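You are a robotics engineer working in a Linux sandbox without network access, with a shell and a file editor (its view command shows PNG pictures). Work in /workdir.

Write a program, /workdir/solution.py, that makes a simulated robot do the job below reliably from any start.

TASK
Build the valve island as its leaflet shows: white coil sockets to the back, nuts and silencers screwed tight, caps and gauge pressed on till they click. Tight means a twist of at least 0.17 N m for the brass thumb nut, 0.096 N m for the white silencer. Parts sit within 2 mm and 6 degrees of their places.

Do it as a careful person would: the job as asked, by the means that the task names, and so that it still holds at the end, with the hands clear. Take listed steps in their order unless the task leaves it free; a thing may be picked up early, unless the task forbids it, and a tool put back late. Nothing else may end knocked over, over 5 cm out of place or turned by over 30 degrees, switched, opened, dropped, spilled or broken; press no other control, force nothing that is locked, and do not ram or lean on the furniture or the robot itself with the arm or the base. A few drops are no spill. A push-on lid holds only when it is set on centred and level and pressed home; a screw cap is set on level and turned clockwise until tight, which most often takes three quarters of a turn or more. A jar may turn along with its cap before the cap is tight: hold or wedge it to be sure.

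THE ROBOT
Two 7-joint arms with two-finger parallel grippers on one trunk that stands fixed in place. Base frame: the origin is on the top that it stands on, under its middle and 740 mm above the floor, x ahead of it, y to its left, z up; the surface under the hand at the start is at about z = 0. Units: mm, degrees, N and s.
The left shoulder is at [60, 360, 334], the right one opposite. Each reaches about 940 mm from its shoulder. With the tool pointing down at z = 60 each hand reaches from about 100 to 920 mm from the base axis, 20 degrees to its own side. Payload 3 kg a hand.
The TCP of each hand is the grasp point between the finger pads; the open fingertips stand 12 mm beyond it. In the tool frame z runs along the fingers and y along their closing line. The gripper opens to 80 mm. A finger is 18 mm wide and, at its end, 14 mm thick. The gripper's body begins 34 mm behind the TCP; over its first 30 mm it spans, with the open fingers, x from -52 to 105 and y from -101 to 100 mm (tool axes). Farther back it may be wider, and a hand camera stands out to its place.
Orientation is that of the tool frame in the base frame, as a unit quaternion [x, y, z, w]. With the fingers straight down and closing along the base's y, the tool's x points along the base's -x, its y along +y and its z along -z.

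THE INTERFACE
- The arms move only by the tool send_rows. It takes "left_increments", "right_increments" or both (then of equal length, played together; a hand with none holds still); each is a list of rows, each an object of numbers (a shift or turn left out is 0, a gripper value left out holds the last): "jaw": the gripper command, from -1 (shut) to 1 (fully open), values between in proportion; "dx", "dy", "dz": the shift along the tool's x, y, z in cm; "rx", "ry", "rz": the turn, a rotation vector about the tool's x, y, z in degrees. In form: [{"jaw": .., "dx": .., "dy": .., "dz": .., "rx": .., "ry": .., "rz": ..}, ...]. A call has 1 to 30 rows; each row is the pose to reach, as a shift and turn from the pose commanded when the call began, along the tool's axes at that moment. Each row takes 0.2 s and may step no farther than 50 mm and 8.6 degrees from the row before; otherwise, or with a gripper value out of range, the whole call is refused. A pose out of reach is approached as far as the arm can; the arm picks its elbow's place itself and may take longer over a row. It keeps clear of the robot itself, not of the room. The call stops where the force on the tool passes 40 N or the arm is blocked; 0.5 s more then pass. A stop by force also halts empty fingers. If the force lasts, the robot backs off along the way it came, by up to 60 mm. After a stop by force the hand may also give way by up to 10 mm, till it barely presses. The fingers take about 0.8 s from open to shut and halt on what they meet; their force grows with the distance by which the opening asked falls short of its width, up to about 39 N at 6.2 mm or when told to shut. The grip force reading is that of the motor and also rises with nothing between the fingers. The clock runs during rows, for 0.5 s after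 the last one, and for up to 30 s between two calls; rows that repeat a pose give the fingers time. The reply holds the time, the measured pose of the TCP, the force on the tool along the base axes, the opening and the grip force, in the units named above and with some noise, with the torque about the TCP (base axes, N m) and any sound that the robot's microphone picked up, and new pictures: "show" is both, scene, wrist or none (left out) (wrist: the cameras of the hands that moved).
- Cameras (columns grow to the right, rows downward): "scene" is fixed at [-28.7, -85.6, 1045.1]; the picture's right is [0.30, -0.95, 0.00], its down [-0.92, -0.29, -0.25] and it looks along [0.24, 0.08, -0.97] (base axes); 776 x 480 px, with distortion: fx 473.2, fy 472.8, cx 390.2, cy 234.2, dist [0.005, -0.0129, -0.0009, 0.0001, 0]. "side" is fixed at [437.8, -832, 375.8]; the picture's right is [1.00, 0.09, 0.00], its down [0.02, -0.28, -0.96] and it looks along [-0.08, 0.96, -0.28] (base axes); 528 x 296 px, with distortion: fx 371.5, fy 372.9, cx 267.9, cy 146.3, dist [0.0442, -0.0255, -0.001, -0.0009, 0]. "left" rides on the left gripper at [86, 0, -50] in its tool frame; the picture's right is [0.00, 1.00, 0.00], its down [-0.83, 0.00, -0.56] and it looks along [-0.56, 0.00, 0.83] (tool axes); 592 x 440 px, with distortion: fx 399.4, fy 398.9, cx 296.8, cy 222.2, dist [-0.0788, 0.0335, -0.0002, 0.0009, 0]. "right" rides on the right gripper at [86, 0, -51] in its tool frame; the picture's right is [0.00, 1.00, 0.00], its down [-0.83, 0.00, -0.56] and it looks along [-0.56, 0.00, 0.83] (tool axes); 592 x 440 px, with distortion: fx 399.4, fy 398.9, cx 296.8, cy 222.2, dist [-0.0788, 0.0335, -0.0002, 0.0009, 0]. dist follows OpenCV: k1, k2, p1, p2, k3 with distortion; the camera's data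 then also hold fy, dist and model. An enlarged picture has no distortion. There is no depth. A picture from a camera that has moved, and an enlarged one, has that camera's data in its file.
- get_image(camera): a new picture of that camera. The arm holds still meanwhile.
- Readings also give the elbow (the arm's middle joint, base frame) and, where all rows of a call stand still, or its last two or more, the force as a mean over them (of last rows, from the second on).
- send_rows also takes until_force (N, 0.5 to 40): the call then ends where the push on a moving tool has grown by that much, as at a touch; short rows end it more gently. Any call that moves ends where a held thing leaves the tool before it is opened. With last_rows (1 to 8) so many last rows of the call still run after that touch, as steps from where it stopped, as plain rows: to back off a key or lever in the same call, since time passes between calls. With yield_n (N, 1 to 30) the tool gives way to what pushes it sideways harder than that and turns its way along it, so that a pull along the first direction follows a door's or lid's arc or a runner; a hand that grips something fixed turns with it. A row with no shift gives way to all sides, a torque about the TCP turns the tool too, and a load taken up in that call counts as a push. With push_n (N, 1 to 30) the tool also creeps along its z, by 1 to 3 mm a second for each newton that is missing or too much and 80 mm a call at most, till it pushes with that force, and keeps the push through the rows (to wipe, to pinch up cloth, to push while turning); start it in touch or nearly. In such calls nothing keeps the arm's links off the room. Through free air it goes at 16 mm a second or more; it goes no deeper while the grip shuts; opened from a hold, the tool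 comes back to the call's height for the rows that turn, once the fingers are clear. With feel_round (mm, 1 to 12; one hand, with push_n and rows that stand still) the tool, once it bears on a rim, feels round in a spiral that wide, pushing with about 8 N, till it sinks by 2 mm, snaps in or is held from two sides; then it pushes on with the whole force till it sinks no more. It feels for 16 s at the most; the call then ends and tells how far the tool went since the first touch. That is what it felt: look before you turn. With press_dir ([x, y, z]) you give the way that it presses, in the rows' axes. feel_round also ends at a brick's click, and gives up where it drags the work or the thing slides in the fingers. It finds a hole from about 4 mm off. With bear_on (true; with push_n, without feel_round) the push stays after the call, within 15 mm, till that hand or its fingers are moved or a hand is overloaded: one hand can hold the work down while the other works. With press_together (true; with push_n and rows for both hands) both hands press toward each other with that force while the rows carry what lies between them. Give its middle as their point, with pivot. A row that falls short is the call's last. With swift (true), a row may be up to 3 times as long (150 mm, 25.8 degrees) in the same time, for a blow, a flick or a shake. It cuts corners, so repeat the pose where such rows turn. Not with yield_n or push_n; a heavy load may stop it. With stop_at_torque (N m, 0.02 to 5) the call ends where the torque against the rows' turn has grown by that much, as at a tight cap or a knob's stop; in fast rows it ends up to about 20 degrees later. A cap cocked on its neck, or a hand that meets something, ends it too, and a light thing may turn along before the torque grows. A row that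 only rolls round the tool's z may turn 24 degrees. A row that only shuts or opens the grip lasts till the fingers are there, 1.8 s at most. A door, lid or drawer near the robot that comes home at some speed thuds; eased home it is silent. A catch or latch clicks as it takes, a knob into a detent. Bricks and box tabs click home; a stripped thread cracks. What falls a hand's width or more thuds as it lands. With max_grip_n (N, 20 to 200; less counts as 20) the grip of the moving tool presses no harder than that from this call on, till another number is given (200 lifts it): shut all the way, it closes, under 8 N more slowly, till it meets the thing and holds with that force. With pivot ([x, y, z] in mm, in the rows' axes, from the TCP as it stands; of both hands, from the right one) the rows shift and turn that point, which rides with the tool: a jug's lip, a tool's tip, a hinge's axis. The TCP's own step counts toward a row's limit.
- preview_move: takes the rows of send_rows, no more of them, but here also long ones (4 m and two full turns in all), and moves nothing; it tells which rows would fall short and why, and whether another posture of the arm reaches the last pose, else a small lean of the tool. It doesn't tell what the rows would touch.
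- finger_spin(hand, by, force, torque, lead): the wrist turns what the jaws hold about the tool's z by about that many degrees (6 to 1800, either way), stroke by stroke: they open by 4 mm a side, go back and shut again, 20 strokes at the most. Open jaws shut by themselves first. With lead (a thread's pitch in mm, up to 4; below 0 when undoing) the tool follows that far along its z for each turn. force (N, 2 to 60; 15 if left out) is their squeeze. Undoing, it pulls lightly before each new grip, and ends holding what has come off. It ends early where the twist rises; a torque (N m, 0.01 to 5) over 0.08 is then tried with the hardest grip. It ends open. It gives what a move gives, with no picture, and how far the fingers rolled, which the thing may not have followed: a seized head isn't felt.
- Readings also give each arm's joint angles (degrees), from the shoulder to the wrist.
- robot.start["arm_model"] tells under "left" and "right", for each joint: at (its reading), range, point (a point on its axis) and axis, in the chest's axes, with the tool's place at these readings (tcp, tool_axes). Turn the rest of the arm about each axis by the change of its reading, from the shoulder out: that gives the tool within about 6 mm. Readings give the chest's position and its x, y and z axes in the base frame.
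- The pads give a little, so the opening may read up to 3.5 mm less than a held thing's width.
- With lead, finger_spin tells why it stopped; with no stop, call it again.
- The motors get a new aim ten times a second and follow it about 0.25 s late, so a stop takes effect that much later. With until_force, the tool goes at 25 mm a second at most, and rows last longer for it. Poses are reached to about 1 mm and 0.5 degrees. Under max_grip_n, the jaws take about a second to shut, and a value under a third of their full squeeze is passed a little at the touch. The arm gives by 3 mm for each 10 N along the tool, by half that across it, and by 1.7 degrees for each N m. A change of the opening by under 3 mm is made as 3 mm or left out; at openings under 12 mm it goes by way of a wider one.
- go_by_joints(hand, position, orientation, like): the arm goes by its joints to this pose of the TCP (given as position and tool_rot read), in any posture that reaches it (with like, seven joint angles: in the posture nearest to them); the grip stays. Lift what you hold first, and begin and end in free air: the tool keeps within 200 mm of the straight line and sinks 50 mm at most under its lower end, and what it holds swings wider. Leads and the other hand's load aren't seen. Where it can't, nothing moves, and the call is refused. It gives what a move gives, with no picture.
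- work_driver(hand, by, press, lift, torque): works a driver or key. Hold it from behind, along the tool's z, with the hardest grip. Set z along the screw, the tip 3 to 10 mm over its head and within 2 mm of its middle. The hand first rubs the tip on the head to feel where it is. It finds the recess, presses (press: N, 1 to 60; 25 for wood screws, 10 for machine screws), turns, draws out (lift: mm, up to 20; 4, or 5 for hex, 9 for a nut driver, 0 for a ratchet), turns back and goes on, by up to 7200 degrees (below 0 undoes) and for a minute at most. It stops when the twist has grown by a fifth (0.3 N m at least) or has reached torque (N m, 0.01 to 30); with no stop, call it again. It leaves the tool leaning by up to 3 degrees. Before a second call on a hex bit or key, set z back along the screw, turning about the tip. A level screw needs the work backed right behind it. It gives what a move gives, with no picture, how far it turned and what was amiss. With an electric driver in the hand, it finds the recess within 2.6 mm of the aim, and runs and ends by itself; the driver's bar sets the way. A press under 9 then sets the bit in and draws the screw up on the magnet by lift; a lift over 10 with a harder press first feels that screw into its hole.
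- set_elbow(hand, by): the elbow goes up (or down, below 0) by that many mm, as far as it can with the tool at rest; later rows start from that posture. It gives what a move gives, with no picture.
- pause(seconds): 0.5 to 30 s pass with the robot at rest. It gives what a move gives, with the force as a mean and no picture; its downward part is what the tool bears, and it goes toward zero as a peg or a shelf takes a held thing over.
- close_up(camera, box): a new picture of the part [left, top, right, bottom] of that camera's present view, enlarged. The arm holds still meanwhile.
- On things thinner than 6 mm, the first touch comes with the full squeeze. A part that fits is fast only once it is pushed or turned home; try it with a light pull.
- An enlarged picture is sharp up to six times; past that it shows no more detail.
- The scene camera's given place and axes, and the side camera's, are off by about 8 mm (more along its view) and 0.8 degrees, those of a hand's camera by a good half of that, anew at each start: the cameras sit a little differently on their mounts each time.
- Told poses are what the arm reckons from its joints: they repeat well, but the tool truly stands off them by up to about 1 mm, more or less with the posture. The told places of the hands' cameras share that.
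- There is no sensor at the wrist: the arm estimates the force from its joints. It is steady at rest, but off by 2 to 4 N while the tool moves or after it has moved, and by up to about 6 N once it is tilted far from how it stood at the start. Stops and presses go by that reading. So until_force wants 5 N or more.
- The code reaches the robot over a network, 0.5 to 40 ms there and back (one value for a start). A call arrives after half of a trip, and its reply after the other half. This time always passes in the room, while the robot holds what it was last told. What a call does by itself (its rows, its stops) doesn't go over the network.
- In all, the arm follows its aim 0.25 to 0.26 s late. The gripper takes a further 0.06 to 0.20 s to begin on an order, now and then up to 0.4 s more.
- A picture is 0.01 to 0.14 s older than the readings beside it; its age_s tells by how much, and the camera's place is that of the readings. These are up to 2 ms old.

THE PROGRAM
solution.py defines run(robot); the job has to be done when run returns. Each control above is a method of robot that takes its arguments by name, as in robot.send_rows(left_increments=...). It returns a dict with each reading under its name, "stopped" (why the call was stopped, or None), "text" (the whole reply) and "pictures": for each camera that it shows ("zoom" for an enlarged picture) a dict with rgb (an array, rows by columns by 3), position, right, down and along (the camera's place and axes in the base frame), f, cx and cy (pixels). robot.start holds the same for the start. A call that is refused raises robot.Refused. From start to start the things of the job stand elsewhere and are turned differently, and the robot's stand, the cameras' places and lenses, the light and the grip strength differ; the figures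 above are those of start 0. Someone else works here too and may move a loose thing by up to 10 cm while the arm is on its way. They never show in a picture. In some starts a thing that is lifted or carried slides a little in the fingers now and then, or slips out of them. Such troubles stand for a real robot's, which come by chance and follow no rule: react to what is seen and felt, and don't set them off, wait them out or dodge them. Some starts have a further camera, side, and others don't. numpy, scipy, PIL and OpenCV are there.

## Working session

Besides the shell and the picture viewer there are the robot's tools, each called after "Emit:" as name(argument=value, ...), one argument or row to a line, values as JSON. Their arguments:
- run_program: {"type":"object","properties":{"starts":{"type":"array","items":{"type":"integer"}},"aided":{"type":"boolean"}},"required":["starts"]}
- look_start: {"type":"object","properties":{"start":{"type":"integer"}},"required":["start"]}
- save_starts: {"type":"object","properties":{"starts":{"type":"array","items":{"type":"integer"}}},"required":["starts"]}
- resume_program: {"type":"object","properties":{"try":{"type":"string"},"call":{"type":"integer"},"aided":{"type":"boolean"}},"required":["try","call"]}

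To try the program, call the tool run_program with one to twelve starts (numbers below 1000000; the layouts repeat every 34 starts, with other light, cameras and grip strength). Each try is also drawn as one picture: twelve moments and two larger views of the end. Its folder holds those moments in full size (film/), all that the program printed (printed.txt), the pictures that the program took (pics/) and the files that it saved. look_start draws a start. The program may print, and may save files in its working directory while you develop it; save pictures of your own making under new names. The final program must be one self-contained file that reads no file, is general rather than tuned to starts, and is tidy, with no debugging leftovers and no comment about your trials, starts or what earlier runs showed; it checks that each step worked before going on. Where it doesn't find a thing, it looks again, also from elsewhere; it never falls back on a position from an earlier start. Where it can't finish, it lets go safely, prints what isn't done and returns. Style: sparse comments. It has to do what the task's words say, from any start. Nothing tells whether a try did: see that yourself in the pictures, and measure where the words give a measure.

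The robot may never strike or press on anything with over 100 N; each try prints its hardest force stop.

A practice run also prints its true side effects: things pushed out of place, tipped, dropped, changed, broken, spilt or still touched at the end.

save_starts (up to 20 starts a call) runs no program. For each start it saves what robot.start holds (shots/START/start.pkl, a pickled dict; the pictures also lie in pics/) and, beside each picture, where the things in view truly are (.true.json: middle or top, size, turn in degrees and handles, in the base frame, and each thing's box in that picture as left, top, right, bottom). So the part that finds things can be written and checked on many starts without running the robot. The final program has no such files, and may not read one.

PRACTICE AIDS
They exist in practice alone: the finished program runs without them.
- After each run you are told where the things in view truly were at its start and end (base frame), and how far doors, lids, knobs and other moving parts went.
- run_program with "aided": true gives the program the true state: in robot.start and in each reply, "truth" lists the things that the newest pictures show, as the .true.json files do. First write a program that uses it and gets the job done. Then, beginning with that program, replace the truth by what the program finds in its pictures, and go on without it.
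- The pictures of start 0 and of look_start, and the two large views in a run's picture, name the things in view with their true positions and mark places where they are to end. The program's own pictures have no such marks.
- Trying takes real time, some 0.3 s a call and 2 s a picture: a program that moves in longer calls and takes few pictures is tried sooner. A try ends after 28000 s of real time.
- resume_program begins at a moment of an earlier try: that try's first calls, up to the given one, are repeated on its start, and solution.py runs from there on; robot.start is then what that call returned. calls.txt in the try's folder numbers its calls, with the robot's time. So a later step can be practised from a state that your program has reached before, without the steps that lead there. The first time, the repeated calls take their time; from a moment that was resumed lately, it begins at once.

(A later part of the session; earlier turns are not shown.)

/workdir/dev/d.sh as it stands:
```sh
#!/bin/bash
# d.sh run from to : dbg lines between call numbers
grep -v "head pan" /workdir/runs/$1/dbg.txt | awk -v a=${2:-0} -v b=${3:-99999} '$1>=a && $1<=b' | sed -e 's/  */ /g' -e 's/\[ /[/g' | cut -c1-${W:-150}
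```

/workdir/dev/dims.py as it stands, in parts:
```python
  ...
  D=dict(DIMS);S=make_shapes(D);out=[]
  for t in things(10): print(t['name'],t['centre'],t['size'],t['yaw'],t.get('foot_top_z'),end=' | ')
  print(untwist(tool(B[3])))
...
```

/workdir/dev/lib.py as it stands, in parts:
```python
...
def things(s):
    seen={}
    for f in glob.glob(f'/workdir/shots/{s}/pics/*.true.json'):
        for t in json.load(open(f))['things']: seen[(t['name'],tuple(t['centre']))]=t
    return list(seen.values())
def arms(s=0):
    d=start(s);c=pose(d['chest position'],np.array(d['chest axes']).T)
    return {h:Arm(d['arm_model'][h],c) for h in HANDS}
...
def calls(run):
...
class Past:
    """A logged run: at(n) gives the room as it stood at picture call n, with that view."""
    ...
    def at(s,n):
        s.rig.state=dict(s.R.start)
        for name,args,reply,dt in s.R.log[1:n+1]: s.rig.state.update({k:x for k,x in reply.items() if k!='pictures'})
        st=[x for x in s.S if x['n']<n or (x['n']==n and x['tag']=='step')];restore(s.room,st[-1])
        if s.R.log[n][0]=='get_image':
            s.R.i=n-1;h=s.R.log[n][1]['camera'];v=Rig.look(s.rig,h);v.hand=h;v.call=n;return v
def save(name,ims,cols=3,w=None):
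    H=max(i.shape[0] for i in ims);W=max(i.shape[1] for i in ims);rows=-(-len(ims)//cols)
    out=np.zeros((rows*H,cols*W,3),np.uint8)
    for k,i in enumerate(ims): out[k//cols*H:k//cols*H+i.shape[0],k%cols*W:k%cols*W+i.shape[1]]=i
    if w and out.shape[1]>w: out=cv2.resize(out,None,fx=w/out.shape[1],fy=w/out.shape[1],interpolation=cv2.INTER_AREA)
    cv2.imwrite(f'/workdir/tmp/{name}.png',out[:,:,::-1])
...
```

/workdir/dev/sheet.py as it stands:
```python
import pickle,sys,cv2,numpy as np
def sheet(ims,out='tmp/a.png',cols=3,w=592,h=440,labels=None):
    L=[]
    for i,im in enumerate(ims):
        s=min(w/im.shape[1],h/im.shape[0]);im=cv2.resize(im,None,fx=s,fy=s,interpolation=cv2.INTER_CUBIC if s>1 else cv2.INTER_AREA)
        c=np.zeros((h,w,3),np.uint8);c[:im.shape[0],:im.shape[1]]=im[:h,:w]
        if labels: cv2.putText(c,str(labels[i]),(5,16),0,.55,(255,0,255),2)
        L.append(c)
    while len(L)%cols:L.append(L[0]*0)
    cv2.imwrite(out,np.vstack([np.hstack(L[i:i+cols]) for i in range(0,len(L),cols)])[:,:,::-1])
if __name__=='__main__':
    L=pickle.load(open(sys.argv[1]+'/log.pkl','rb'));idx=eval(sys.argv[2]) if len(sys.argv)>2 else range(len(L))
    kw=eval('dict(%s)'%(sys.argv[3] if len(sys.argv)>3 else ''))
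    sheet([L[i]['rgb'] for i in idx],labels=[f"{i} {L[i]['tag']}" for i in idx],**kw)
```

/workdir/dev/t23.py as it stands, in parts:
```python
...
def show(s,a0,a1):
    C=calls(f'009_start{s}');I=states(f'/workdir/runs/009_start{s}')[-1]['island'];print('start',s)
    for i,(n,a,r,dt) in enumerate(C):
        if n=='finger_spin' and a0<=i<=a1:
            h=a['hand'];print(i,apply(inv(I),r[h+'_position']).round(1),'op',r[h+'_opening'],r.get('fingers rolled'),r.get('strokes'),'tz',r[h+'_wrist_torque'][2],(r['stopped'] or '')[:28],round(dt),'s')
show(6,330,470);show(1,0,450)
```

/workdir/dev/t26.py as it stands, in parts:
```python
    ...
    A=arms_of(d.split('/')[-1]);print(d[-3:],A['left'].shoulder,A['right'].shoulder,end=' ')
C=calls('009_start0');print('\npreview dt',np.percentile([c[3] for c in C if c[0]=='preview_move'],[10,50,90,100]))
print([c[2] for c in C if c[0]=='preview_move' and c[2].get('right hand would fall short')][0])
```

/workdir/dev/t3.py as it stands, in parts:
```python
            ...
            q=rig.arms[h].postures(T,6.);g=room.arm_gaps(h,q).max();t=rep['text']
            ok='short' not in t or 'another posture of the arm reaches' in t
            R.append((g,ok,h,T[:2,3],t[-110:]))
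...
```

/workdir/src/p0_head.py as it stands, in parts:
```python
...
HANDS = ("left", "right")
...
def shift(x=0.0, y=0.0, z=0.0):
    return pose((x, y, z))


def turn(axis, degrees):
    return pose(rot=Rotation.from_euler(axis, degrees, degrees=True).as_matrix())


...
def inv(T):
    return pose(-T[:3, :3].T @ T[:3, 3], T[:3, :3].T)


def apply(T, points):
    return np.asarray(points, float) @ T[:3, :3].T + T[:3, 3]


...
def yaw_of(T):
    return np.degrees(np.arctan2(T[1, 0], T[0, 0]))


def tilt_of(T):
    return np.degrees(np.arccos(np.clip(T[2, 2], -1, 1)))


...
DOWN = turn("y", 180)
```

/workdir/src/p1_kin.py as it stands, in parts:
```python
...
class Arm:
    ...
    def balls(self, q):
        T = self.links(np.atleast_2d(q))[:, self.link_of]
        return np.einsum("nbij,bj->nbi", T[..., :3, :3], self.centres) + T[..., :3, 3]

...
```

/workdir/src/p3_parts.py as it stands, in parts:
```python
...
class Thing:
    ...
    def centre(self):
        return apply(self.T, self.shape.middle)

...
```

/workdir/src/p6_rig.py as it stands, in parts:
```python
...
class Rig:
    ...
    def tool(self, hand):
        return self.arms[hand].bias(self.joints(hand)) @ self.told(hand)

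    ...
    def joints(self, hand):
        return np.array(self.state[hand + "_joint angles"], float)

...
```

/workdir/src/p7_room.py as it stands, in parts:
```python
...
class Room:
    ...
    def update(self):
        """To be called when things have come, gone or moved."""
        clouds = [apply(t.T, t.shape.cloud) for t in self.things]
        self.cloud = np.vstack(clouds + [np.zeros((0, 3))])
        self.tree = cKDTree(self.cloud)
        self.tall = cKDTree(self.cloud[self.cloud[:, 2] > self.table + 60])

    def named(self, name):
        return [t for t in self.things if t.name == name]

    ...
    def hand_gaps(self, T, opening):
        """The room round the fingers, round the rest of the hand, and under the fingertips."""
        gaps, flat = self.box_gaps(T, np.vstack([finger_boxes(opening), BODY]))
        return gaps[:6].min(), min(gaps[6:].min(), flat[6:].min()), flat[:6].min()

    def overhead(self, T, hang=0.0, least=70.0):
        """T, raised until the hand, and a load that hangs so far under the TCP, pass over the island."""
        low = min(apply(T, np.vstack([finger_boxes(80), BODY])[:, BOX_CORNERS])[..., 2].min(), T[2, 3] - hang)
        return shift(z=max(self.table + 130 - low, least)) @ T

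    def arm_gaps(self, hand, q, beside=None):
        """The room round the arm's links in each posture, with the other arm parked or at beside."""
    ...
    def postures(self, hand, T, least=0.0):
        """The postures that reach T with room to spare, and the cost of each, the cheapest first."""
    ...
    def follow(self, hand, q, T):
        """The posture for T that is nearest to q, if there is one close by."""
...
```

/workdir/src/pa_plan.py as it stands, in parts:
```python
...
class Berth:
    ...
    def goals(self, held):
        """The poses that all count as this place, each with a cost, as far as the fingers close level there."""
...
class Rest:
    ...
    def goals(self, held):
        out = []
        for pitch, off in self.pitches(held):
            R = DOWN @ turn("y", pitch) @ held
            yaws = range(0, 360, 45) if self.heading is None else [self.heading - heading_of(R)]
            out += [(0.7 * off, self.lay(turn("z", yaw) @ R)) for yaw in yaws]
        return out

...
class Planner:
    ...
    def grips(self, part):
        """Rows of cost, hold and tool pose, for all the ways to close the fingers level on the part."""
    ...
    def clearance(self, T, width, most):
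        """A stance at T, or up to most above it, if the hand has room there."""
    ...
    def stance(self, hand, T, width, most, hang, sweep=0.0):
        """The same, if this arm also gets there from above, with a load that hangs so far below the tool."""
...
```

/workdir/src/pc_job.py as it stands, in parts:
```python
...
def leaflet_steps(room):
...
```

View /workdir/tmp/a.png

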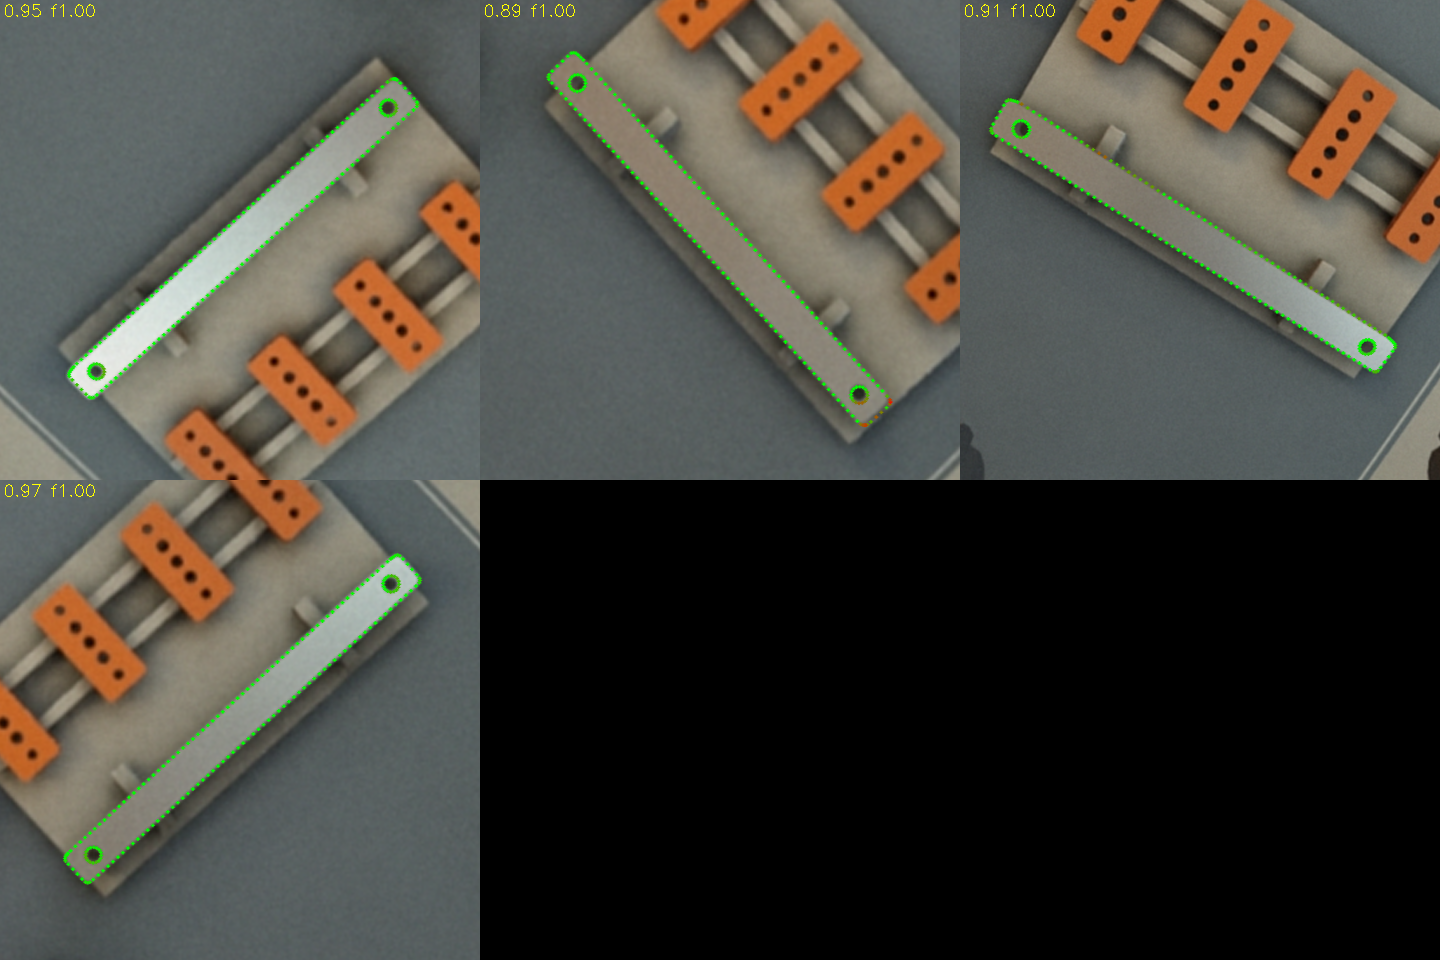

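```bash
cd /workdir/dev; rm -f ../tmp/a.png; W=135 ./d.sh 009_start16 420 700 | grep -v "stops so far" | awk '{ if ($2=="stop") printf "%s ", $3; else if ($2!="#") print }' | awk '/STEP silencer/{n++} n>=1' | head -34;  W=135 ./d.sh 009_start17 0 330 | grep -v "stops so far" | grep -B4 -A3 -E "sit well|no way to set" | head -24;  W=135 ./d.sh 009_start3 0 330 | grep -v "stops so far" | grep -B4 -A3 -E "sit well|no way to set" | head -24
```

```text
450 STEP silencer t 764.2
450 plan right at [440. -68. 27.] tilt 0 slant 0 0 w 18 32 lift 0.0 0.0 cost 3.95 to manifold 
455 confirm [1.17 0.2 55.24] 0.71
463 in_hand [1.33 0.04 -1.07 0.49 -0.13 -0.33] 0.7 op [80.0, 17.0]
463 drift [0.42 0.04 0.35 -0.02]
5.53 465 peck 5.53
508 drift [0.52 0.23 0.34 0.19]
508 verify [0.1 0.11 0.25 0.01 -0.37 0. ] 0.66
508 STEP silencer t 973.8
509 plan left at [203. 46. 9.] tilt 90 slant 0 0 w 40 54 lift 0.0 0.0 cost 15.0 to (array([440., 420., 0.]), 90, 90) 
517 confirm [0.01 0.03 -0. ] 0.72
528 plan right at [440. 420. 9.] tilt 90 slant 40 50 w 18 32 lift 2.0 0.0 cost 25.77 to manifold 
538 confirm [-0.76 -1.32 -0. ] 0.6
539 > send_rows {'stopped': 'stopped in row 25 (right hand): the arm was blocked (forearm on someth', 'the right forearm leant on somet
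17.9 539 TROUBLE the hand met something at the silencer
540 plan left at [439. 421. 9.] tilt 90 slant 20 70 w 18 32 lift 1.0 0.0 cost 25.03 to manifold 
551 confirm [0.92 1.61 0. ] 0.66
4.06 552 TROUBLE the hand met something at the silencer
553 plan left at [440. 420. 9.] tilt 90 slant 40 50 w 18 32 lift 2.0 0.0 cost 29.16 to manifold 
561 confirm [-0.36 -0.64 0. ] 0.63
7.36 562 TROUBLE the hand met something at the silencer
563 plan right at [440. 420. 9.] tilt 90 slant 40 50 w 18 32 lift 2.0 0.0 cost 34.81 to manifold 
573 confirm [-0.78 -1.36 -0. ] 0.62
574 > send_rows {'stopped': 'stopped in row 25 (right hand): the arm was blocked; the commanded pos', 'the right forearm leant on somet
17.21 574 TROUBLE the hand met something at the silencer
575 > send_rows {'the right forearm leant on something, up to 5 N': '', 'hardest press of base, trunk or arm so far': '32 N', 'stops so
575 plan left at [439. 422. 9.] tilt 90 slant 40 50 w 18 32 lift 2.0 0.0 cost 38.21 to manifold 
585 confirm [0.72 1.27 0. ] 0.62
6.95 586 TROUBLE the hand met something at the silencer
587 plan left at [440. 420. 9.] tilt 90 slant 20 70 w 18 32 lift 1.0 0.0 cost 34.0 to manifold 
595 confirm [0.72 1.26 0. ] 0.65
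3.96 596 TROUBLE the hand met something at the silencer
597 plan left at [441. 419. 9.] tilt 90 slant 20 70 w 18 32 lift 1.0 0.0 cost 42.99 to manifold 
602 confirm [-0.23 -0.41 0. ] 0.68
113 plan right at [355. 433. 17.] tilt 0 slant 20 20 w 52 66 lift 0.0 7.0 cost 19.87 to manifold 
127 confirm [-0.66 0.4 0.22] 0.94
136 in_hand [-2. -0. 2.5 -2.35 15.94 1.29] 0.67 op [66.6, 51.5]
136 drift [-0.17 -0.59 0.02 -0.11]
136 TROUBLE the seal does not sit well in the fingers
145 plan left at [354. 432. 17.] tilt 0 slant 20 20 w 22 36 lift 5.0 6.0 cost 21.83 to manifold 
157 confirm [0.48 0.36 -0.45] 0.91
165 in_hand [0.03 -0.08 -0.36 -0.1 -0.39 0.21] 0.98 op [21.3, 66.6]
119 verify [-0.11 -0.25 -0.04 0.07 -0.58 -1. ] 0.94
119 STEP seal t 224.6
120 plan right at [280. 388. 17.] tilt 0 slant 0 0 w 52 66 lift 0.0 4.0 cost 9.2 to manifold 
126 confirm [-0.18 0.07 0.02] 0.96
129 TROUBLE no way to set the seal down
136 plan right at [280. 388. 17.] tilt 0 slant 0 0 w 52 66 lift 0.0 4.0 cost 9.18 to manifold 
140 confirm [-0.3 -1.16 -0.56] 0.96
143 TROUBLE no way to set the seal down
150 plan right at [281. 389. 17.] tilt 0 slant 0 0 w 52 66 lift 0.0 4.0 cost 9.25 to manifold 
155 confirm [0.01 -1.16 0.13] 0.96
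164 in_hand [-0.18 -0.09 -0.22 -0.63 -0.17 0.41] 0.48 op [80.0, 51.4]
```

```bash
cd /workdir/dev; cat > t36.py <<'E'
from lib import *
import re
for s in (1,2,4,6,17,27,0,3,7,9,12,16):
    L=[]
    with open(f'/workdir/runs/009_start{s}/calls.pkl','rb') as f:
        while True:
            try: L.append(pickle.load(f))
            except Exception: break
    ev=[(i,n,[k for k in r if 'leant' in k or 'struck' in k or 'rubbed' in k]) for i,(n,a,r,dt) in enumerate(L) if any('leant' in k or 'struck' in k for k in r)]
    print(s,len(ev),[(i,n,k[0][4:50]) for i,n,k in ev[:3]])
P=Past('009_start16');P.at(539);room=P.room;arm=P.rig.arms['right'];q=P.rig.joints('right');print(q,P.rig.tool('right').round(2))
b=arm.balls(q)[0]
for t in room.things:
    d=np.linalg.norm(apply(t.T,t.shape.cloud)[:,None]-b,axis=2).min(0)-arm.radii
    if d.min()<40: print(t.name,t.centre.round(),d.min().round(),arm.link_of[d.argmin()],b[d.argmin()].round())
print(room.island[:3,3],room.arm_gaps('right',q[None]))
for t in things(16):
    if 'leaf' in t['name']: print(t)
E
timeout 500 python3 -u t36.py; ls ../runs/009_start16/film
```

```text
1 0 []
2 0 []
4 0 []
6 0 []
17 0 []
27 0 []
0 0 []
3 0 []
7 0 []
9 0 []
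12 0 []
16 6 [(539, 'send_rows', 'right forearm leant on something, up to 29 N'), (540, 'send_rows', 'right forearm leant on something, up to 5 N'), (574, 'send_rows', 'right forearm leant on something, up to 36 N')]
[  68.7   73.6   -5.3   54.   -45.5   26.  -105. ] [[  0.66   0.51   0.55 422.64]
 [  0.38  -0.86   0.34 414.21]
 [  0.65  -0.01  -0.76  33.94]
 [  0.     0.     0.     1.  ]]
silencer [440. 420.   9.] 5.0 6 [417. 410.  44.]
[292.23 131.29  28.03] [49.89]
00_0s.png
01_37s.png
02_85s.png
03_151s.png
04_241s.png
05_327s.png
06_507s.png
07_694s.png
08_856s.png
09_1009s.png
10_1247s.png
11_1419s.png
```

```bash
cd /workdir/dev; cat > t37.py <<'E'
from lib import *
P=Past('009_start16');v=P.at(538);print(P.rig.state['time_s']);im=[v.rgb]
P.at(539);print({k:x for k,x in P.R.log[539][2].items() if k in('stopped','right_elbow','left_elbow','left_position','right_wrist_force')});print(P.R.log[539][2]['text'][-600:])
print(P.rig.arms['right'].balls(P.rig.joints('right'))[0][P.rig.arms['right'].link_of>=2][:16].round())
im.append(cv2.resize(cv2.imread('../runs/009_start16/film/09_1009s.png')[:,:,::-1],(800,500)))
save('a',im,2)
E
timeout 500 python3 -u t37.py
```

```text
1030.9
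{'stopped': 'stopped in row 25 (right hand): the arm was blocked (forearm on something outside); the commanded pose is now the measured one', 'left_position': [320.4, 470.6, 620.6], 'left_elbow': [-89.4, 357.7, 625.0], 'right_wrist_force': [-4.7, -3.3, -0.6], 'right_elbow': [186.2, -59.1, 343.9]}
.247, 0.333, -0.095]
right_wrist_force: [-4.7, -3.3, -0.6]
right_wrist_torque: [0.11, -0.45, 0.33]
right_opening: 32.2
right_gripper_force: 0.0
right_joint angles: [68.7, 73.6, -5.3, 54.0, -45.5, 26.0, -105.0]
right_elbow: [186.2, -59.1, 343.9]
right joints allow a turn about the tool's z of: [260.0, -110.0]
the right forearm leant on something, up to 29 N
chest position: [0.1, -0.1, 334.1]
chest axes: [[1.0, 0.0, 0.0], [0.0, 1.0, 0.0], [0.0, 0.0, 1.0]]
stops so far: 1
stopped in row 25 (right hand): the arm was blocked (forearm on something outside); the commanded pose is now the measured one
[[232. -78. 349.]
 [186. -59. 345.]
 [140. -39. 340.]
 [170. -78. 423.]
 [214.  18. 385.]
 [237.  64. 346.]
 [261. 111. 307.]
 [309. 152. 301.]
 [337. 193. 275.]
 [366. 233. 250.]
 [394. 274. 224.]
 [337. 263. 177.]
 [287. 332. 221.]
 [315. 349. 183.]
 [332. 359. 160.]
 [354. 372. 130.]]
```

View /workdir/tmp/a.png

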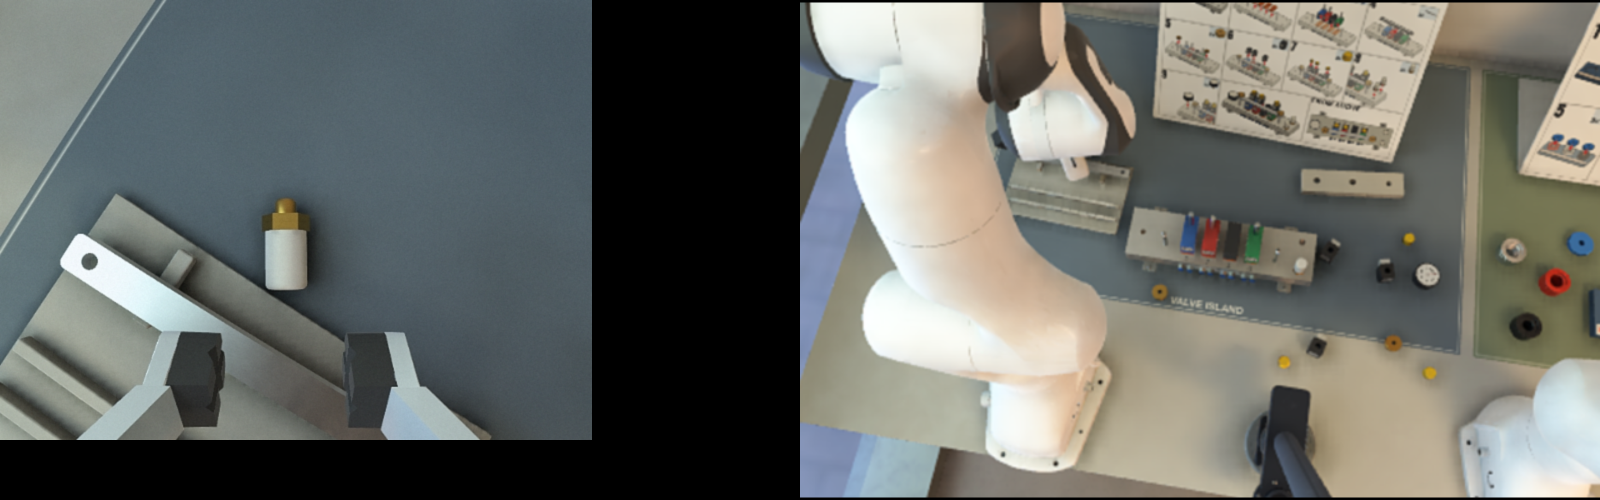

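```bash
cd /workdir/dev; cat > t38.py <<'E'
from lib import *
P=Past('009_start4');P.at(135);room=P.room;pl=Planner(room);print(room.island[:3,3])
st=leaflet_steps(room);b=st[2]
part=[t for t in room.named('seal') if t.loose and abs(t.centre[0]-440)<10][0]
held=inv(shift(*apply(part.T,(0,0,2.5)))@turn('z',yaw_of(part.T))@DOWN@shift(z=-7.5-3))@part.T
for hand in HANDS:
  for pitch in (0,10,20,30,-10,-20):
    for yaw in (0,180):
      T=shift(*apply(b.T,(0,0,2.5)))@turn('z',yaw_of(b.T)+yaw)@DOWN@turn('y',pitch)@shift(z=-7.5)@shift(z=0)
      out=[]
      for lift in (3,7): out.append(np.round(room.hand_gaps(shift(z=lift)@T,57),1))
      s=pl.clearance(T,52,7);q,c=room.postures(hand,T)
      if hand=='left' or len(q): print(hand,pitch,yaw,out,s and s.lift,len(q),c[:1])
print([(t.name,apply(inv(room.island),t.centre).round()) for t in room.things if np.linalg.norm(t.centre-b.T[:3,3])<130])
E
timeout 500 python3 -u t38.py
```

```text
[292.58 430.    28.08]
left 0 0 [array([ 1. , -1.5, 29. ]), array([ 3.3,  2.5, 33. ])] None 33 [6.44]
left 0 180 [array([ 1. , -4.5, 29. ]), array([ 3.3, -4.5, 33. ])] None 40 [6.44]
left 10 0 [array([-0. ,  6.5, 27.5]), array([ 3.6,  7.2, 31.5])] 4.0 42 [6.85]
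left 10 180 [array([-0.3,  3. , 27.5]), array([ 3.3,  7. , 31.5])] 5.0 36 [5.9]
left 20 0 [array([-1.2, -4.8, 26.2]), array([ 2.6, -3.4, 30.2])] None 42 [6.57]
left 20 180 [array([-1.2, 16.7, 26.2]), array([ 2.2, 20.5, 30.2])] 6.0 33 [8.24]
left 30 0 [array([ -1.9, -13. ,  25.1]), array([  1.1, -13. ,  29.1])] None 38 [6.2]
left 30 180 [array([-1.8, 11.9, 25.1]), array([ 1.1, 13.9, 29.1])] 7.0 33 [7.66]
left -10 0 [array([-0.3, -2. , 27.5]), array([ 3.3, -2.1, 31.5])] None 24 [5.91]
left -10 180 [array([-0. , -0.1, 27.5]), array([ 3.6, -0.1, 31.5])] None 50 [6.59]
left -20 0 [array([-1.2, -5. , 26.2]), array([ 2.2, -5. , 30.2])] None 29 [8.24]
left -20 180 [array([-1.2,  3.9, 26.2]), array([ 2.6,  3.9, 30.2])] None 52 [6.55]
right 10 0 [array([-0. ,  6.5, 27.5]), array([ 3.6,  7.2, 31.5])] 4.0 8 [3.29]
right 20 0 [array([-1.2, -4.8, 26.2]), array([ 2.6, -3.4, 30.2])] None 8 [2.69]
right 30 0 [array([ -1.9, -13. ,  25.1]), array([  1.1, -13. ,  29.1])] None 11 [2.54]
right -10 180 [array([-0. , -0.1, 27.5]), array([ 3.6, -0.1, 31.5])] None 9 [2.08]
right -20 180 [array([-1.2,  3.9, 26.2]), array([ 2.6,  3.9, 30.2])] None 10 [1.63]
[('manifold', array([ 0.,  0., 14.])), ('fittings', array([  0.,   0., -17.])), ('green valve', array([-72., -57.,   6.])), ('cap', array([ 46.,  74., -21.])), ('block', array([ -8.,  69., -12.])), ('seal', array([-51.,  -0.,   2.])), ('seal', array([-17.,  -0.,   2.]))]
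```

```bash
cd /workdir/dev; cat > t38.py <<'E'
from lib import *
P=Past('009_start4');P.at(100);room=P.room;pl=Planner(room)
st=leaflet_steps(room);b=st[2]
for part in [t for t in room.named('seal') if t.loose]:
  print(part.centre.round(),yaw_of(part.T))
  for base,hold,T in pl.grips(part)[:14]:
    for hand in HANDS:
        pick=pl.stance(hand,T,hold[2],5.,10)
        if pick:
            held=inv(pick.T)@part.T;out=[]
            for c,g in b.goals(held):
                G=g@inv(held);s=pl.clearance(G,hold[2],7)
                q,_=room.postures(hand,G) if s else ([],0)
                out.append((s and s.lift,len(q),bool(len(q)) and room.follow(hand,q[0],room.overhead(s.T,10)) is not None))
            print(hand,hold[2],round(tilt_of(T@DOWN)),T[:3,2].round(2),pick.lift,out)
E
timeout 500 python3 -u t38.py
```

```text
[275. 608.  17.] 96.51473164626387
left 52 10 [ 0.02 -0.17 -0.98] 0.0 [(None, 0, False), (None, 0, False)]
left 52 20 [ 0.04 -0.34 -0.94] 0.0 [(None, 0, False), (np.float64(6.0), 33, False)]
left 52 20 [ 0.04 -0.34 -0.94] 0.0 [(None, 0, False), (None, 0, False)]
[269. 659.  17.] 96.5730699901454
left 52 10 [ 0.02 -0.17 -0.98] 0.0 [(np.float64(4.0), 42, False), (np.float64(5.0), 36, False)]
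left 52 10 [ 0.02 -0.17 -0.98] 0.0 [(None, 0, False), (None, 0, False)]
left 22 10 [-0.17 -0.02 -0.98] 4.0 [(None, 0, False), (None, 0, False)]
```

```bash
cd /workdir/dev; cat > t39.py <<'E'
from lib import *
import collections,re
C=collections.Counter();ex={}
for s in (1,2,4,6,17,27,0,3,7,9,12,16):
    L=[]
    with open(f'/workdir/runs/009_start{s}/calls.pkl','rb') as f:
        while True:
            try: L.append(pickle.load(f))
            except Exception: break
    seq=[]
    for i,(n,a,r,dt) in enumerate(L):
        if n=='finger_spin':
            k=(a['by'],re.sub(r'[\d.]+','#',str(r.get('stopped') or r.get('refused'))));C[k]+=1
            if k not in ex: ex[k]=(s,i,L[i-1][2].get(a['hand']+'_joint angles'),r.get('fingers rolled'),r.get('strokes'))
            if a['by']==540: seq.append(f"{r.get('fingers rolled'):.0f}/{r.get('strokes')}"+('*' if r.get('stopped') else ''))
        if n=='preview_move' and 'another posture' in r.get('text','') and 'p' not in ex: ex['p']=0;print(r['text'][-420:]);print({k:v for k,v in r.items() if 'posture' in k})
        if n=='preview_move' and 'no clear' in r.get('text','') and 'q' not in ex: ex['q']=0;print(r['text'][-420:])
    if seq: print(s,' '.join(seq[:16]))
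for k,c in C.items(): print(c,k,ex[k])
for t in things(1):
    if any(w in t['name'] for w in('nut','valve','coil','cap','block','plate')): print(t['name'],t['size'],t['foot_top_z'])
E
timeout 500 python3 -u t39.py | sort -u | cut -c1-330
```

```text
1 540/5 540/5 540/6 436/8 540/7 540/4 246/4* 28/2* 212/4* 36/2* 53/2* 36/2* 46/2* 30/2* 62/3* 30/2*
12 (540, 'the force on the tool passed its limit at # N (the readings are from after the stop); the commanded pose is now the measured one') (17, 1096, [74.9, 32.4, -5.6, 111.7, 7.3, 35.5, 117.7], 441.0, 5)
143 (60, 'the jaws are shut, and hold nothing') (4, 596, [56.6, 48.0, 14.7, 88.4, -17.0, 43.9, -56.4], 0.0, 0)
1430 (540, 'the jaws are shut, and hold nothing') (2, 456, [57.3, 30.8, 12.6, 110.0, -9.5, 42.0, 41.6], 0.0, 0)
17 540/5 540/5 540/5 540/6 540/5 540/5 540/5 342/6* 247/4* 312/5* 212/5* 540/6 540/4 176/4* 424/5* 170/4*
2 540/5 540/5 540/5 540/5 540/5 540/5 540/6 413/5* 345/4* 540/5 540/5 2/2* 540/4 180/5* 179/4* 179/4*
232 (540, 'the twist at the wrist rose to the torque asked for') (1, 345, [69.3, 20.9, -3.5, 132.5, 3.5, 26.1, 36.3], 246.0, 4)
27 540/5 540/5 540/5 540/5 540/5 540/5 268/4* 540/4 540/5 540/4 540/4 501/6* 540/5 540/4 540/4 311/5*
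288 (60, 'None') (1, 1264, [13.0, 35.2, 48.0, 131.4, -49.8, 35.1, -140.5], 60.0, 1)
3 (540, 'the force on the tool changed by as much as was asked; the commanded pose is now the measured one') (2, 454, [43.2, 36.3, 27.5, 109.4, -24.9, 41.3, -36.8], 80.0, 2)
3 (540, 'the grip shut on nothing') (17, 482, [43.1, 36.8, 27.5, 109.5, -25.1, 41.0, -39.3], 207.0, 3)
391 (540, 'None') (1, 333, [58.4, 20.3, 6.6, 132.8, -4.5, 26.4, -6.4], 540.0, 5)
42 (60, 'the twist at the wrist rose to the torque asked for') (1, 1300, [13.2, 36.4, 47.7, 130.8, -51.1, 35.4, -139.5], 22.0, 2)
6 540/5 540/5 540/5 540/5 540/5 540/5 540/5 540/6 540/4 540/4 540/5 540/6 540/5 540/5 540/5 540/5
85 (540, 'the arm has no room for the strokes') (1, 632, [-59.4, 17.1, 94.6, 165.6, -50.3, 23.9, 79.0], 0.0, 0)
9 540/4 540/4 540/4 540/4 540/4 540/4 540/4 540/4 540/5 84/2* 0/0* 0/0* 0/0* 0/0* 0/0* 0/0*
black blanking block [22.0, 52.0, 32.0] [0.0, 32.0]
blue valve [22.0, 52.0, 69.0] [0.0, 69.0]
brass thumb nut [25.0, 24.0, 15.0] [0.0, 15.0]
green valve [22.0, 52.0, 69.0] [0.0, 69.0]
left hand would fall short: row 3, 4, 5, 6, 7 (row 3: the arm would meet the robot's body; short by 13.0 mm and 0.0 degrees; another posture of the arm reaches the last pose)
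orange seal plate [22.0, 52.0, 5.0] [14.0, 19.0]
red valve [22.0, 52.0, 69.0] [0.0, 69.0]
right hand would fall short: row 7, 8, 9 (row 7: the arm would meet the other arm; short by 10.0 mm and 3.0 degrees; no clear posture reaches the last pose from here; it does with the tool turned by [15.0, 4.0, 0.0] degrees about the base axes)
solenoid coil [22.0, 33.0, 28.0] [0.0, 28.0]
yellow coil cap [18.0, 18.0, 14.0] [0.0, 14.0]
{}
```

```bash
cd /workdir; cat dev/ed.py; cat dev/mock.py; cat dev/t6.py; sed -n '/^def best_slide/,/^def /p' src/p4_vision.py src/p5_find.py; grep -n "LIKELY\b.*=\|ON_TABLE =" src/*.py
```

```text
def sub(p,a,b,n=1):
    p=p if '/' in p else [f for f in __import__('glob').glob('/workdir/src/p*.py') if f.split('/')[-1].startswith(p)][0]
    s=open(p).read();assert s.count(a)>=1,(p,a);open(p,'w').write(s.replace(a,b) if n==0 else s.replace(a,b,n))
def between(p,a,b,new):
    p=p if '/' in p else [f for f in __import__('glob').glob('/workdir/src/p*.py') if f.split('/')[-1].startswith(p)][0]
    s=open(p).read();i=s.index(a);j=s.index(b,i+1) if b else len(s);open(p,'w').write(s[:i]+new+s[j:])
"""Kinematic stand-in for the robot with a flat-shaded renderer, for catching logic errors offline."""
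from lib import *
RGB={None:(150,150,140),'black':(40,40,37),'white':(190,188,175),'orange':(184,103,47),'red':(136,48,40),'green':(49,106,69),'blue':(50,80,127),'brass':(135,100,45),'yellow':(169,137,32)}
ALIAS={'orange seal plate':'seal','black blanking block':'block','clamp bar':'bar','solenoid coil':'coil','brass thumb nut':'nut','yellow coil cap':'cap'}
def truth_pose(t):
    n=ALIAS.get(t['name'],t['name']);R=turn('z',t['yaw'])
    return n,shift(*t['centre'])@R@shift(*-SHAPES[n].middle)
def faces(solid):
    if not hasattr(solid,'F'):
        solid.F=[]
        for p in solid.planes:
            c=solid.corners[abs(solid.corners@p[:3]+p[3])<2e-3];c=np.unique(c.round(4),axis=0)
            if len(c)<3: continue
            a=unit(c[0]-c.mean(0));b=np.cross(p[:3],a);d=c-c.mean(0);solid.F.append((c[np.argsort(np.arctan2(d@b,d@a))],p[:3]))
    return solid.F
def render(view,items,island,rng):
    K=2;H,W=view.height*K,view.width*K
    if not hasattr(view.camera,'rays'):
        g=np.stack(np.meshgrid((np.arange(W)+.5)/K-.5,(np.arange(H)+.5)/K-.5),-1).reshape(-1,1,2)
        xy=cv2.undistortPoints((g-view.centre)/view.focal,np.eye(3),view.dist).reshape(H,W,2);view.camera.rays=np.dstack([xy,np.ones((H,W))]).astype(np.float32)
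    F=view.frame;r=view.camera.rays@F[:3,:3].T.astype(np.float32);eye=F[:3,3]
    z=np.where(r[...,2]<-1e-3,-eye[2]/np.minimum(r[...,2],-1e-3),1e4).astype(np.float32)
    B=inv(island);p=(r*z[...,None]+eye.astype(np.float32))@B[:2,:3].T.astype(np.float32)+B[:2,3].astype(np.float32)
    im=np.empty((H,W,3),np.float32);im[:]=(150,145,125)
    im[(abs(p[...,0])<405)&(p[...,1]>-115)&(p[...,1]<420)]=(78,86,88);im[(p[...,0]>425)&(p[...,1]>-115)&(p[...,1]<420)]=(90,100,68)
    def poly(X,n,col,bias=0):
        if (apply(inv(F),X)[:,2]<8).any() or n@(eye-X[0])<=0: return
        X=np.vstack([np.linspace(a,b,int(np.linalg.norm(b-a)/15)+1,endpoint=False) for a,b in zip(X,np.roll(X,-1,0))])
        uv=(view.project(X)+.5)*K-.5;lo=np.maximum(np.floor(uv.min(0)),0).astype(int);hi=np.minimum(np.ceil(uv.max(0))+1,(W,H)).astype(int)
        if (hi<=lo).any(): return
        m=np.zeros((hi[1]-lo[1],hi[0]-lo[0]),np.uint8);cv2.fillPoly(m,[((uv-lo)*16).round().astype(np.int32)],1,shift=4)
        S=np.s_[lo[1]:hi[1],lo[0]:hi[0]];d=(n@(X[0]-eye))/np.minimum(r[S]@n.astype(np.float32),-1e-4)-bias
        m=(m>0)&(d<z[S]);z[S][m]=d[m];im[S][m]=col
    for name,shape,T in items:
        c=apply(T,shape.middle)
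        if shape.radius<60 and not view.inside(view.project(c),-150): continue
        for s in shape.solids:
            col=np.array(RGB[s.colour]if name not in('leaflet','finger','rack') else {'leaflet':(200,198,185),'finger':(45,42,40),'rack':(120,120,110)}[name],float)
            for c,n in faces(s):
                n=T[:3,:3]@n;poly(apply(T,c),n,col*(.72+.28*n[2]+.12*n[1]+.06*n[0]))
        h=shape.edges[shape.edge_tones==1]
        for k in range(0,len(h)-15,16): poly(apply(T,h[k:k+16,0]),T[:3,:3]@h[k,2],(14,14,14),.6)
    im=cv2.GaussianBlur(cv2.resize(im,(view.width,view.height),interpolation=cv2.INTER_AREA),(0,0),.7)
    return np.clip(im+rng.normal(0,1.5,im.shape),0,255).astype(np.uint8)
class Mock:
    class Refused(Exception): pass
    def __init__(s,n,extra=None):
        s.start=start(n);s.A=arms(n);s.rng=np.random.default_rng(n);s.t=0;s.n=0;s.pics=0
        s.q={h:np.array(s.start[h+'_joint angles']) for h in HANDS};s.T={h:s.A[h].tools(s.q[h])[0] for h in HANDS};s.op=dict.fromkeys(HANDS,80.);s.held=dict.fromkeys(HANDS)
        M=pickle.load(open('/workdir/tmp/Ms.pkl','rb'))[n] if n!=4 else shift(290,420,0)
        s.M=shift(290,M[1,3],28)@turn('z',-90);s.things=[Thing('manifold',s.M),Thing('fittings',s.M),Thing('leaflet',s.M@shift(0,215,-28)),Thing('leaflet',s.M@shift(691,213,-28))]
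        s.things+=[Thing(*truth_pose(t)) for t in things(n)]
        S=[t for t in s.things if t.name=='seal'];s.things.append(Thing('rack',shift(*np.mean([t.T[:2,3] for t in S],0),0)@turn('z',yaw_of(S[0].T))))
        def free(name,R,box):
            for i in range(999):
                t=Thing(name,s.M@shift(s.rng.uniform(*box[:2]),s.rng.uniform(*box[2:]),-28)@turn('z',s.rng.uniform(-30,30) if name=='holder' else s.rng.uniform(0,360))@R);t.T=resting(t.shape,t.T,0)
                if t.T[0,3]>110 and all(o.shape.depth(apply(inv(o.T)@t.T,t.shape.cloud)).min()>4 for o in s.things): s.things.append(t);return t
        H=free('holder',np.eye(4),(200,300,60,190));free('gauge',np.eye(4),(250,400,-100,280))
        for i in range(3-sum(t.name=='cap' for t in s.things)): free('cap',np.eye(4),(0,400,-150,200))
        free('silencer',KINDS['silencer'].fallen[0],(-100,250,-150,190))
        if n%2: free('silencer',KINDS['silencer'].fallen[0],(-100,250,-150,190))
        else: s.things.append(Thing('silencer',H.T@shift(z=15)))
        s.cam={}
        for h in HANDS:
            v=View(s.start['pictures'][h],Camera());v.camera.fix=twist(s.rng.normal(0,1,6)*(4,4,4,.4,.4,.4))
            T=pose(s.start[h+'_position'],Rotation.from_quat(s.start[h+'_tool_rot']).as_matrix());s.cam[h]=(v,inv(T)@v.told)
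        os.makedirs('pics',exist_ok=True);os.system('rm -f pics/*')
        for c,p in s.start['pictures'].items(): cv2.imwrite('pics/0000_%s.png'%c,p['rgb'][:,:,::-1]);json.dump({},open('pics/0000_%s.json'%c,'w'))
        s.hits=[];s.slips=list(extra or [])
    def reply(s,dt=0,stopped=None,**k):
        s.t+=dt;s.n+=1;r=dict(time_s=s.t,stopped=stopped,text='',pictures={},**k)
        for h in HANDS:
            r.update({h+'_position':s.T[h][:3,3].tolist(),h+'_tool_rot':Rotation.from_matrix(s.T[h][:3,:3]).as_quat().tolist(),h+'_joint angles':s.q[h].tolist(),h+'_opening':s.op[h],h+'_gripper_force':40. if s.held[h] else 0.,h+'_wrist_force':[0,0,0],h+'_wrist_torque':[0,0,0]})
        return r
    def put(s,h,T,like):
        q=s.A[h].postures(T,1.,.2)
        if not len(q): return False
        s.q[h]=q[np.argmin(np.linalg.norm(q-like,axis=1))];s.T[h]=T
        if s.held[h]:
            t=s.held[h][0];z=t.T[2,3];t.T=T@s.held[h][1]
            if z<60<t.T[2,3] and t.name in s.slips:
                s.slips.remove(t.name);F=[np.eye(4)]*(t.name not in IN_HOLDER)+KINDS[t.name].fallen;s.held[h]=None;s.op[h]=0.;c=t.centre
                for i in range(999):
                    t.T=Rest(t.name,np.r_[c[:2]+s.rng.normal(0,25,2),0],0).lay(turn('z',s.rng.uniform(0,360))@F[s.rng.integers(len(F))]) if i==0 else shift(*c[:2]+s.rng.normal(0,25,2)-t.centre[:2])@t.T
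                    if all(o is t or o.shape.depth(apply(inv(o.T)@t.T,t.shape.cloud)).min()>2 for o in s.things): break
                _dbg('  MOCK drop',t.name,t.centre.round(),round(tilt_of(t.T)))
        return True
    def go_by_joints(s,hand,position,orientation,like):
        q=s.q[hand]
        if not s.put(hand,pose(position,Rotation.from_quat(orientation).as_matrix()),np.array(like)): raise s.Refused('no posture')
        return s.reply(.8+abs(q-s.q[hand]).max()/50)
    def preview_move(s,**k): return {'text':''}
    def get_image(s,camera):
        r=s.shoot(camera);p=r['pictures'][camera];f='pics/%04d_%s.'%(s.n,camera)
        cv2.imwrite(f+'png',p['rgb'][:,:,::-1]);json.dump({'position':list(map(float,p['position']))},open(f+'json','w'));return r
    def shoot(s,camera):
        if camera=='scene':
            if 'scene' not in s.cam: s.cam['scene']=View(s.start['pictures']['scene'],Camera())
            r=s.reply();r['pictures']={'scene':{**s.start['pictures']['scene'],'rgb':render(s.cam['scene'],[(t.name,t.shape,t.T) for t in s.things],s.M,s.rng)}};return r
        v,m=s.cam[camera];v.told=s.T[camera]@m;v.locate();s.pics+=1
        items=[(t.name,t.shape,t.T) for t in s.things]+[('finger',SHAPES['finger'],s.T[camera]@turn('z',a)@shift(y=s.op[camera]/2+1)) for a in(0,180)]
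        p=dict(s.start['pictures'][camera]);p.update(rgb=render(v,items,s.M,s.rng),position=v.told[:3,3],right=v.told[:3,0],down=v.told[:3,1],along=v.told[:3,2])
        r=s.reply();r['pictures']={camera:p};return r
    def pause(s,seconds): return s.reply(seconds)
    def hit(s,h,what):
        T=s.T[h];B=np.vstack([finger_boxes(s.op[h]+1.5),BODY])
        for t in s.things:
            if s.held[h] and t is s.held[h][0]: continue
            if np.linalg.norm(t.centre-T[:3,3])>t.shape.radius+300: continue
            p=apply(inv(T)@t.T,t.shape.cloud)
            for i,b in enumerate(B):
                if (np.maximum(b[::2]-p,p-b[1::2]).max(1)<-.5).any(): s.hits.append((s.n,what,t.name,i));return
    def grip(s,h,w):
        T=s.T[h]
        if s.held[h] and w>s.op[h]:
            t=s.held[h][0];s.held[h]=None
            if tilt_of(t.T)<6:
                lv=[z for z in (0,15,18,28,33,65,73,93) if -13<t.T[2,3]-z<8]
                t.T=shift(*t.T[:2,3],min(lv,key=lambda z:abs(t.T[2,3]-z-(5 if t.name=='seal' else 1))) if lv else t.T[2,3])@turn('z',yaw_of(t.T))
            else:
                tl=min([0]+[tilt_of(R) for R in KINDS[t.name].fallen],key=lambda a:abs(a-tilt_of(t.T)));t.T=Rest(t.name,np.r_[t.centre[:2],0],tl).settled(t.T)
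        elif not s.held[h] and w<s.op[h]:
            for t in s.things:
                if t.name not in KINDS: continue
                p=apply(inv(T)@t.T,t.shape.cloud);p=p[(abs(p[:,0])<9)&(p[:,2]<12)&(p[:,2]>-8)&(abs(p[:,1])<s.op[h]/2+1)]
                if len(p) and np.ptp(p[:,1])>w:
                    s.held[h]=(t,shift(y=-(p[:,1].max()+p[:,1].min())/2)@inv(T)@t.T);w=np.ptp(p[:,1])-.8;break
        s.op[h]=w
    def send_rows(s,left_increments=None,right_increments=None,**k):
        h,rows=('left',left_increments) if left_increments else ('right',right_increments);T0=s.T[h];assert len(rows)<=30
        last=np.zeros(6)
        for i,r in enumerate(rows):
            v=np.array([r.get(x,0) for x in ROW_KEYS])*(10,10,10,1,1,1);d=untwist(inv(twist(last))@twist(v));last=v
            if np.linalg.norm(d[:3])>50 or np.linalg.norm(d[3:])>(24.01 if np.linalg.norm(d[:5])<1e-6 else 8.6): raise s.Refused('row too long')
            if (i%5==4 or i==len(rows)-1) and v.any():
                if not s.put(h,T0@twist(v),s.q[h]): s.hits.append((s.n,'short'))
            if 'jaw' in r: s.grip(h,40*(r['jaw']+1))
        press=k.get('until_force',0)>10
        if press: s.put(h,T0,s.q[h])
        s.hit(h,'rows');return s.reply(.2*len(rows)+.5,heard='snap' if press else None)
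    def finger_spin(s,hand,by,**k):
        if s.held[hand]: s.grip(hand,s.op[hand]+8)
        t=min([t for t in s.things if t.name in('nut','silencer')],key=lambda t:np.linalg.norm(t.centre-s.T[hand][:3,3]));t.T[2,3]=28 if t.name=='silencer' else 73
        r=s.reply(3,'the twist');r['fingers rolled']=2;return r
"""Whole program on the mock."""
from mock import *
os.makedirs('/workdir/tmp/m',exist_ok=True)
exec(compile(open('/workdir/dev/logwrap.py').read(),'logwrap','exec'))
for n in eval(sys.argv[1]):
    d=f'/workdir/tmp/m/{n}';os.makedirs(d,exist_ok=True);os.chdir(d);os.system('rm -f dbg.txt states.pkl')
    import mock;mock._dbg=_dbg;m=Mock(n,sys.argv[2:]);run(m);print(n,'calls',m.n,'pics',m.pics,'t',round(m.t),'hits',m.hits[:8],flush=True)
def best_slide(view, shape, T, slides, blur, others=()):
    """The merit and the pose of the shape after the best of these shifts, taking edges up to blur mm off."""
    middle = apply(T, shape.middle)
    size = int(2 * blur * view.focal[0] / np.linalg.norm(view.eye - middle)) | 1
    if size not in view.cache:
        view.cache[size] = np.array([cv2.blur(cv2.dilate(p, np.ones((size, size))), (3, 3)) for p in view.ridges])
    o, (uv, tones, weight) = Outline(view, shape, T, others, 0.0), coat(view, shape, T, others)
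    if o.count < 12:
        return 0.0, T
    moves = (view.project(middle + slides) - view.project(middle))[None]
    edges = o.weight @ view.lookup(view.cache[size], ridge_of(o.normal), o.uv[:, None] + moves) / o.weight.sum() / 255
    few = slice(None, None, len(uv) // 60 + 1)
    fill = weight[few] @ view.lookup(view.tones, tones[few], uv[few, None] + moves) / 100 / weight[few].sum() \
        if len(uv) else 1.0
    merit = edges * (0.2 + 0.8 * fill)
    return merit.max(), shift(*slides[np.argmax(merit)]) @ T


def rate(views, shape, T, others=()):
src/p4_vision.py:226:ON_TABLE = (30, 30, 0.01, 0.01, 0.01, 30)
src/p5_find.py:5:SURE, LIKELY = 0.58, 0.42
```

```bash
cd /workdir/dev; cat > t40.py <<'E'
from lib import *
rows=[]
for s in (1,2,4,6,17,27,0,3,7,9,12,16):
    L=[]
    with open(f'/workdir/runs/009_start{s}/calls.pkl','rb') as f:
        while True:
            try: L.append(pickle.load(f))
            except Exception: break
    st=dict(L[0][2])
    for i,(n,a,r,dt) in enumerate(L[1:],1):
        old=dict(st);st.update(r)
        if n=='go_by_joints' and 'refused' not in r:
            h=a['hand'];q0,q1=np.array(old[h+'_joint angles']),np.array(st[h+'_joint angles'])
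            rows.append((s,i,abs(q1-a['like']).max(),abs(q1-q0).max(),st['time_s']-old['time_s'],min(old[h+'_position'][2],st[h+'_position'][2])))
R=np.array(rows);print(len(R),np.percentile(R[:,2],[50,90,95,99]));print((R[:,2]>25).sum(),(R[:,2]>60).sum());print(R[(R[:,0]==2)&(R[:,1]>213)&(R[:,1]<219)])
print(R[R[:,2]>60][:12]);ok=R[:,2]<10;k=np.polyfit(R[ok,3],R[ok,4],1);print(k);x=R[:,4]-np.polyval(k,R[:,3]);print(R[ok&(x>2.5)][:8],(ok&(x>2.5)).sum())
E
timeout 500 python3 -u t40.py
```

```text
2382 [ 1.02  3.89  5.89 18.  ]
16 1
[[  2.   214.     2.42  17.3    1.4  179.6 ]
 [  2.   215.     3.29  37.7    1.8  139.9 ]
 [  2.   216.     3.08  40.2    2.   117.6 ]
 [  2.   217.     1.35  35.8    1.8  117.6 ]
 [  2.   218.     0.3   14.9    1.   179.4 ]]
[[ 17.  243.   78.1  17.8   1.5 180.4]]
[0.02 1.33]
[[  1.     1.     0.13  44.4    4.8  379.9 ]
 [  1.    61.     0.23  30.1   29.7  351.4 ]
 [  1.   521.     1.61   1.1    4.1  143.5 ]
 [  1.   536.     2.5    0.3    4.2  143.6 ]
 [  1.   567.     2.71   0.1    4.   144.5 ]
 [  2.     1.     3.1   31.3    4.8  371.8 ]
 [  2.    60.     1.21  33.1   28.7  306.4 ]
 [  4.    50.     0.2   49.6   28.8  352.4 ]] 23
```

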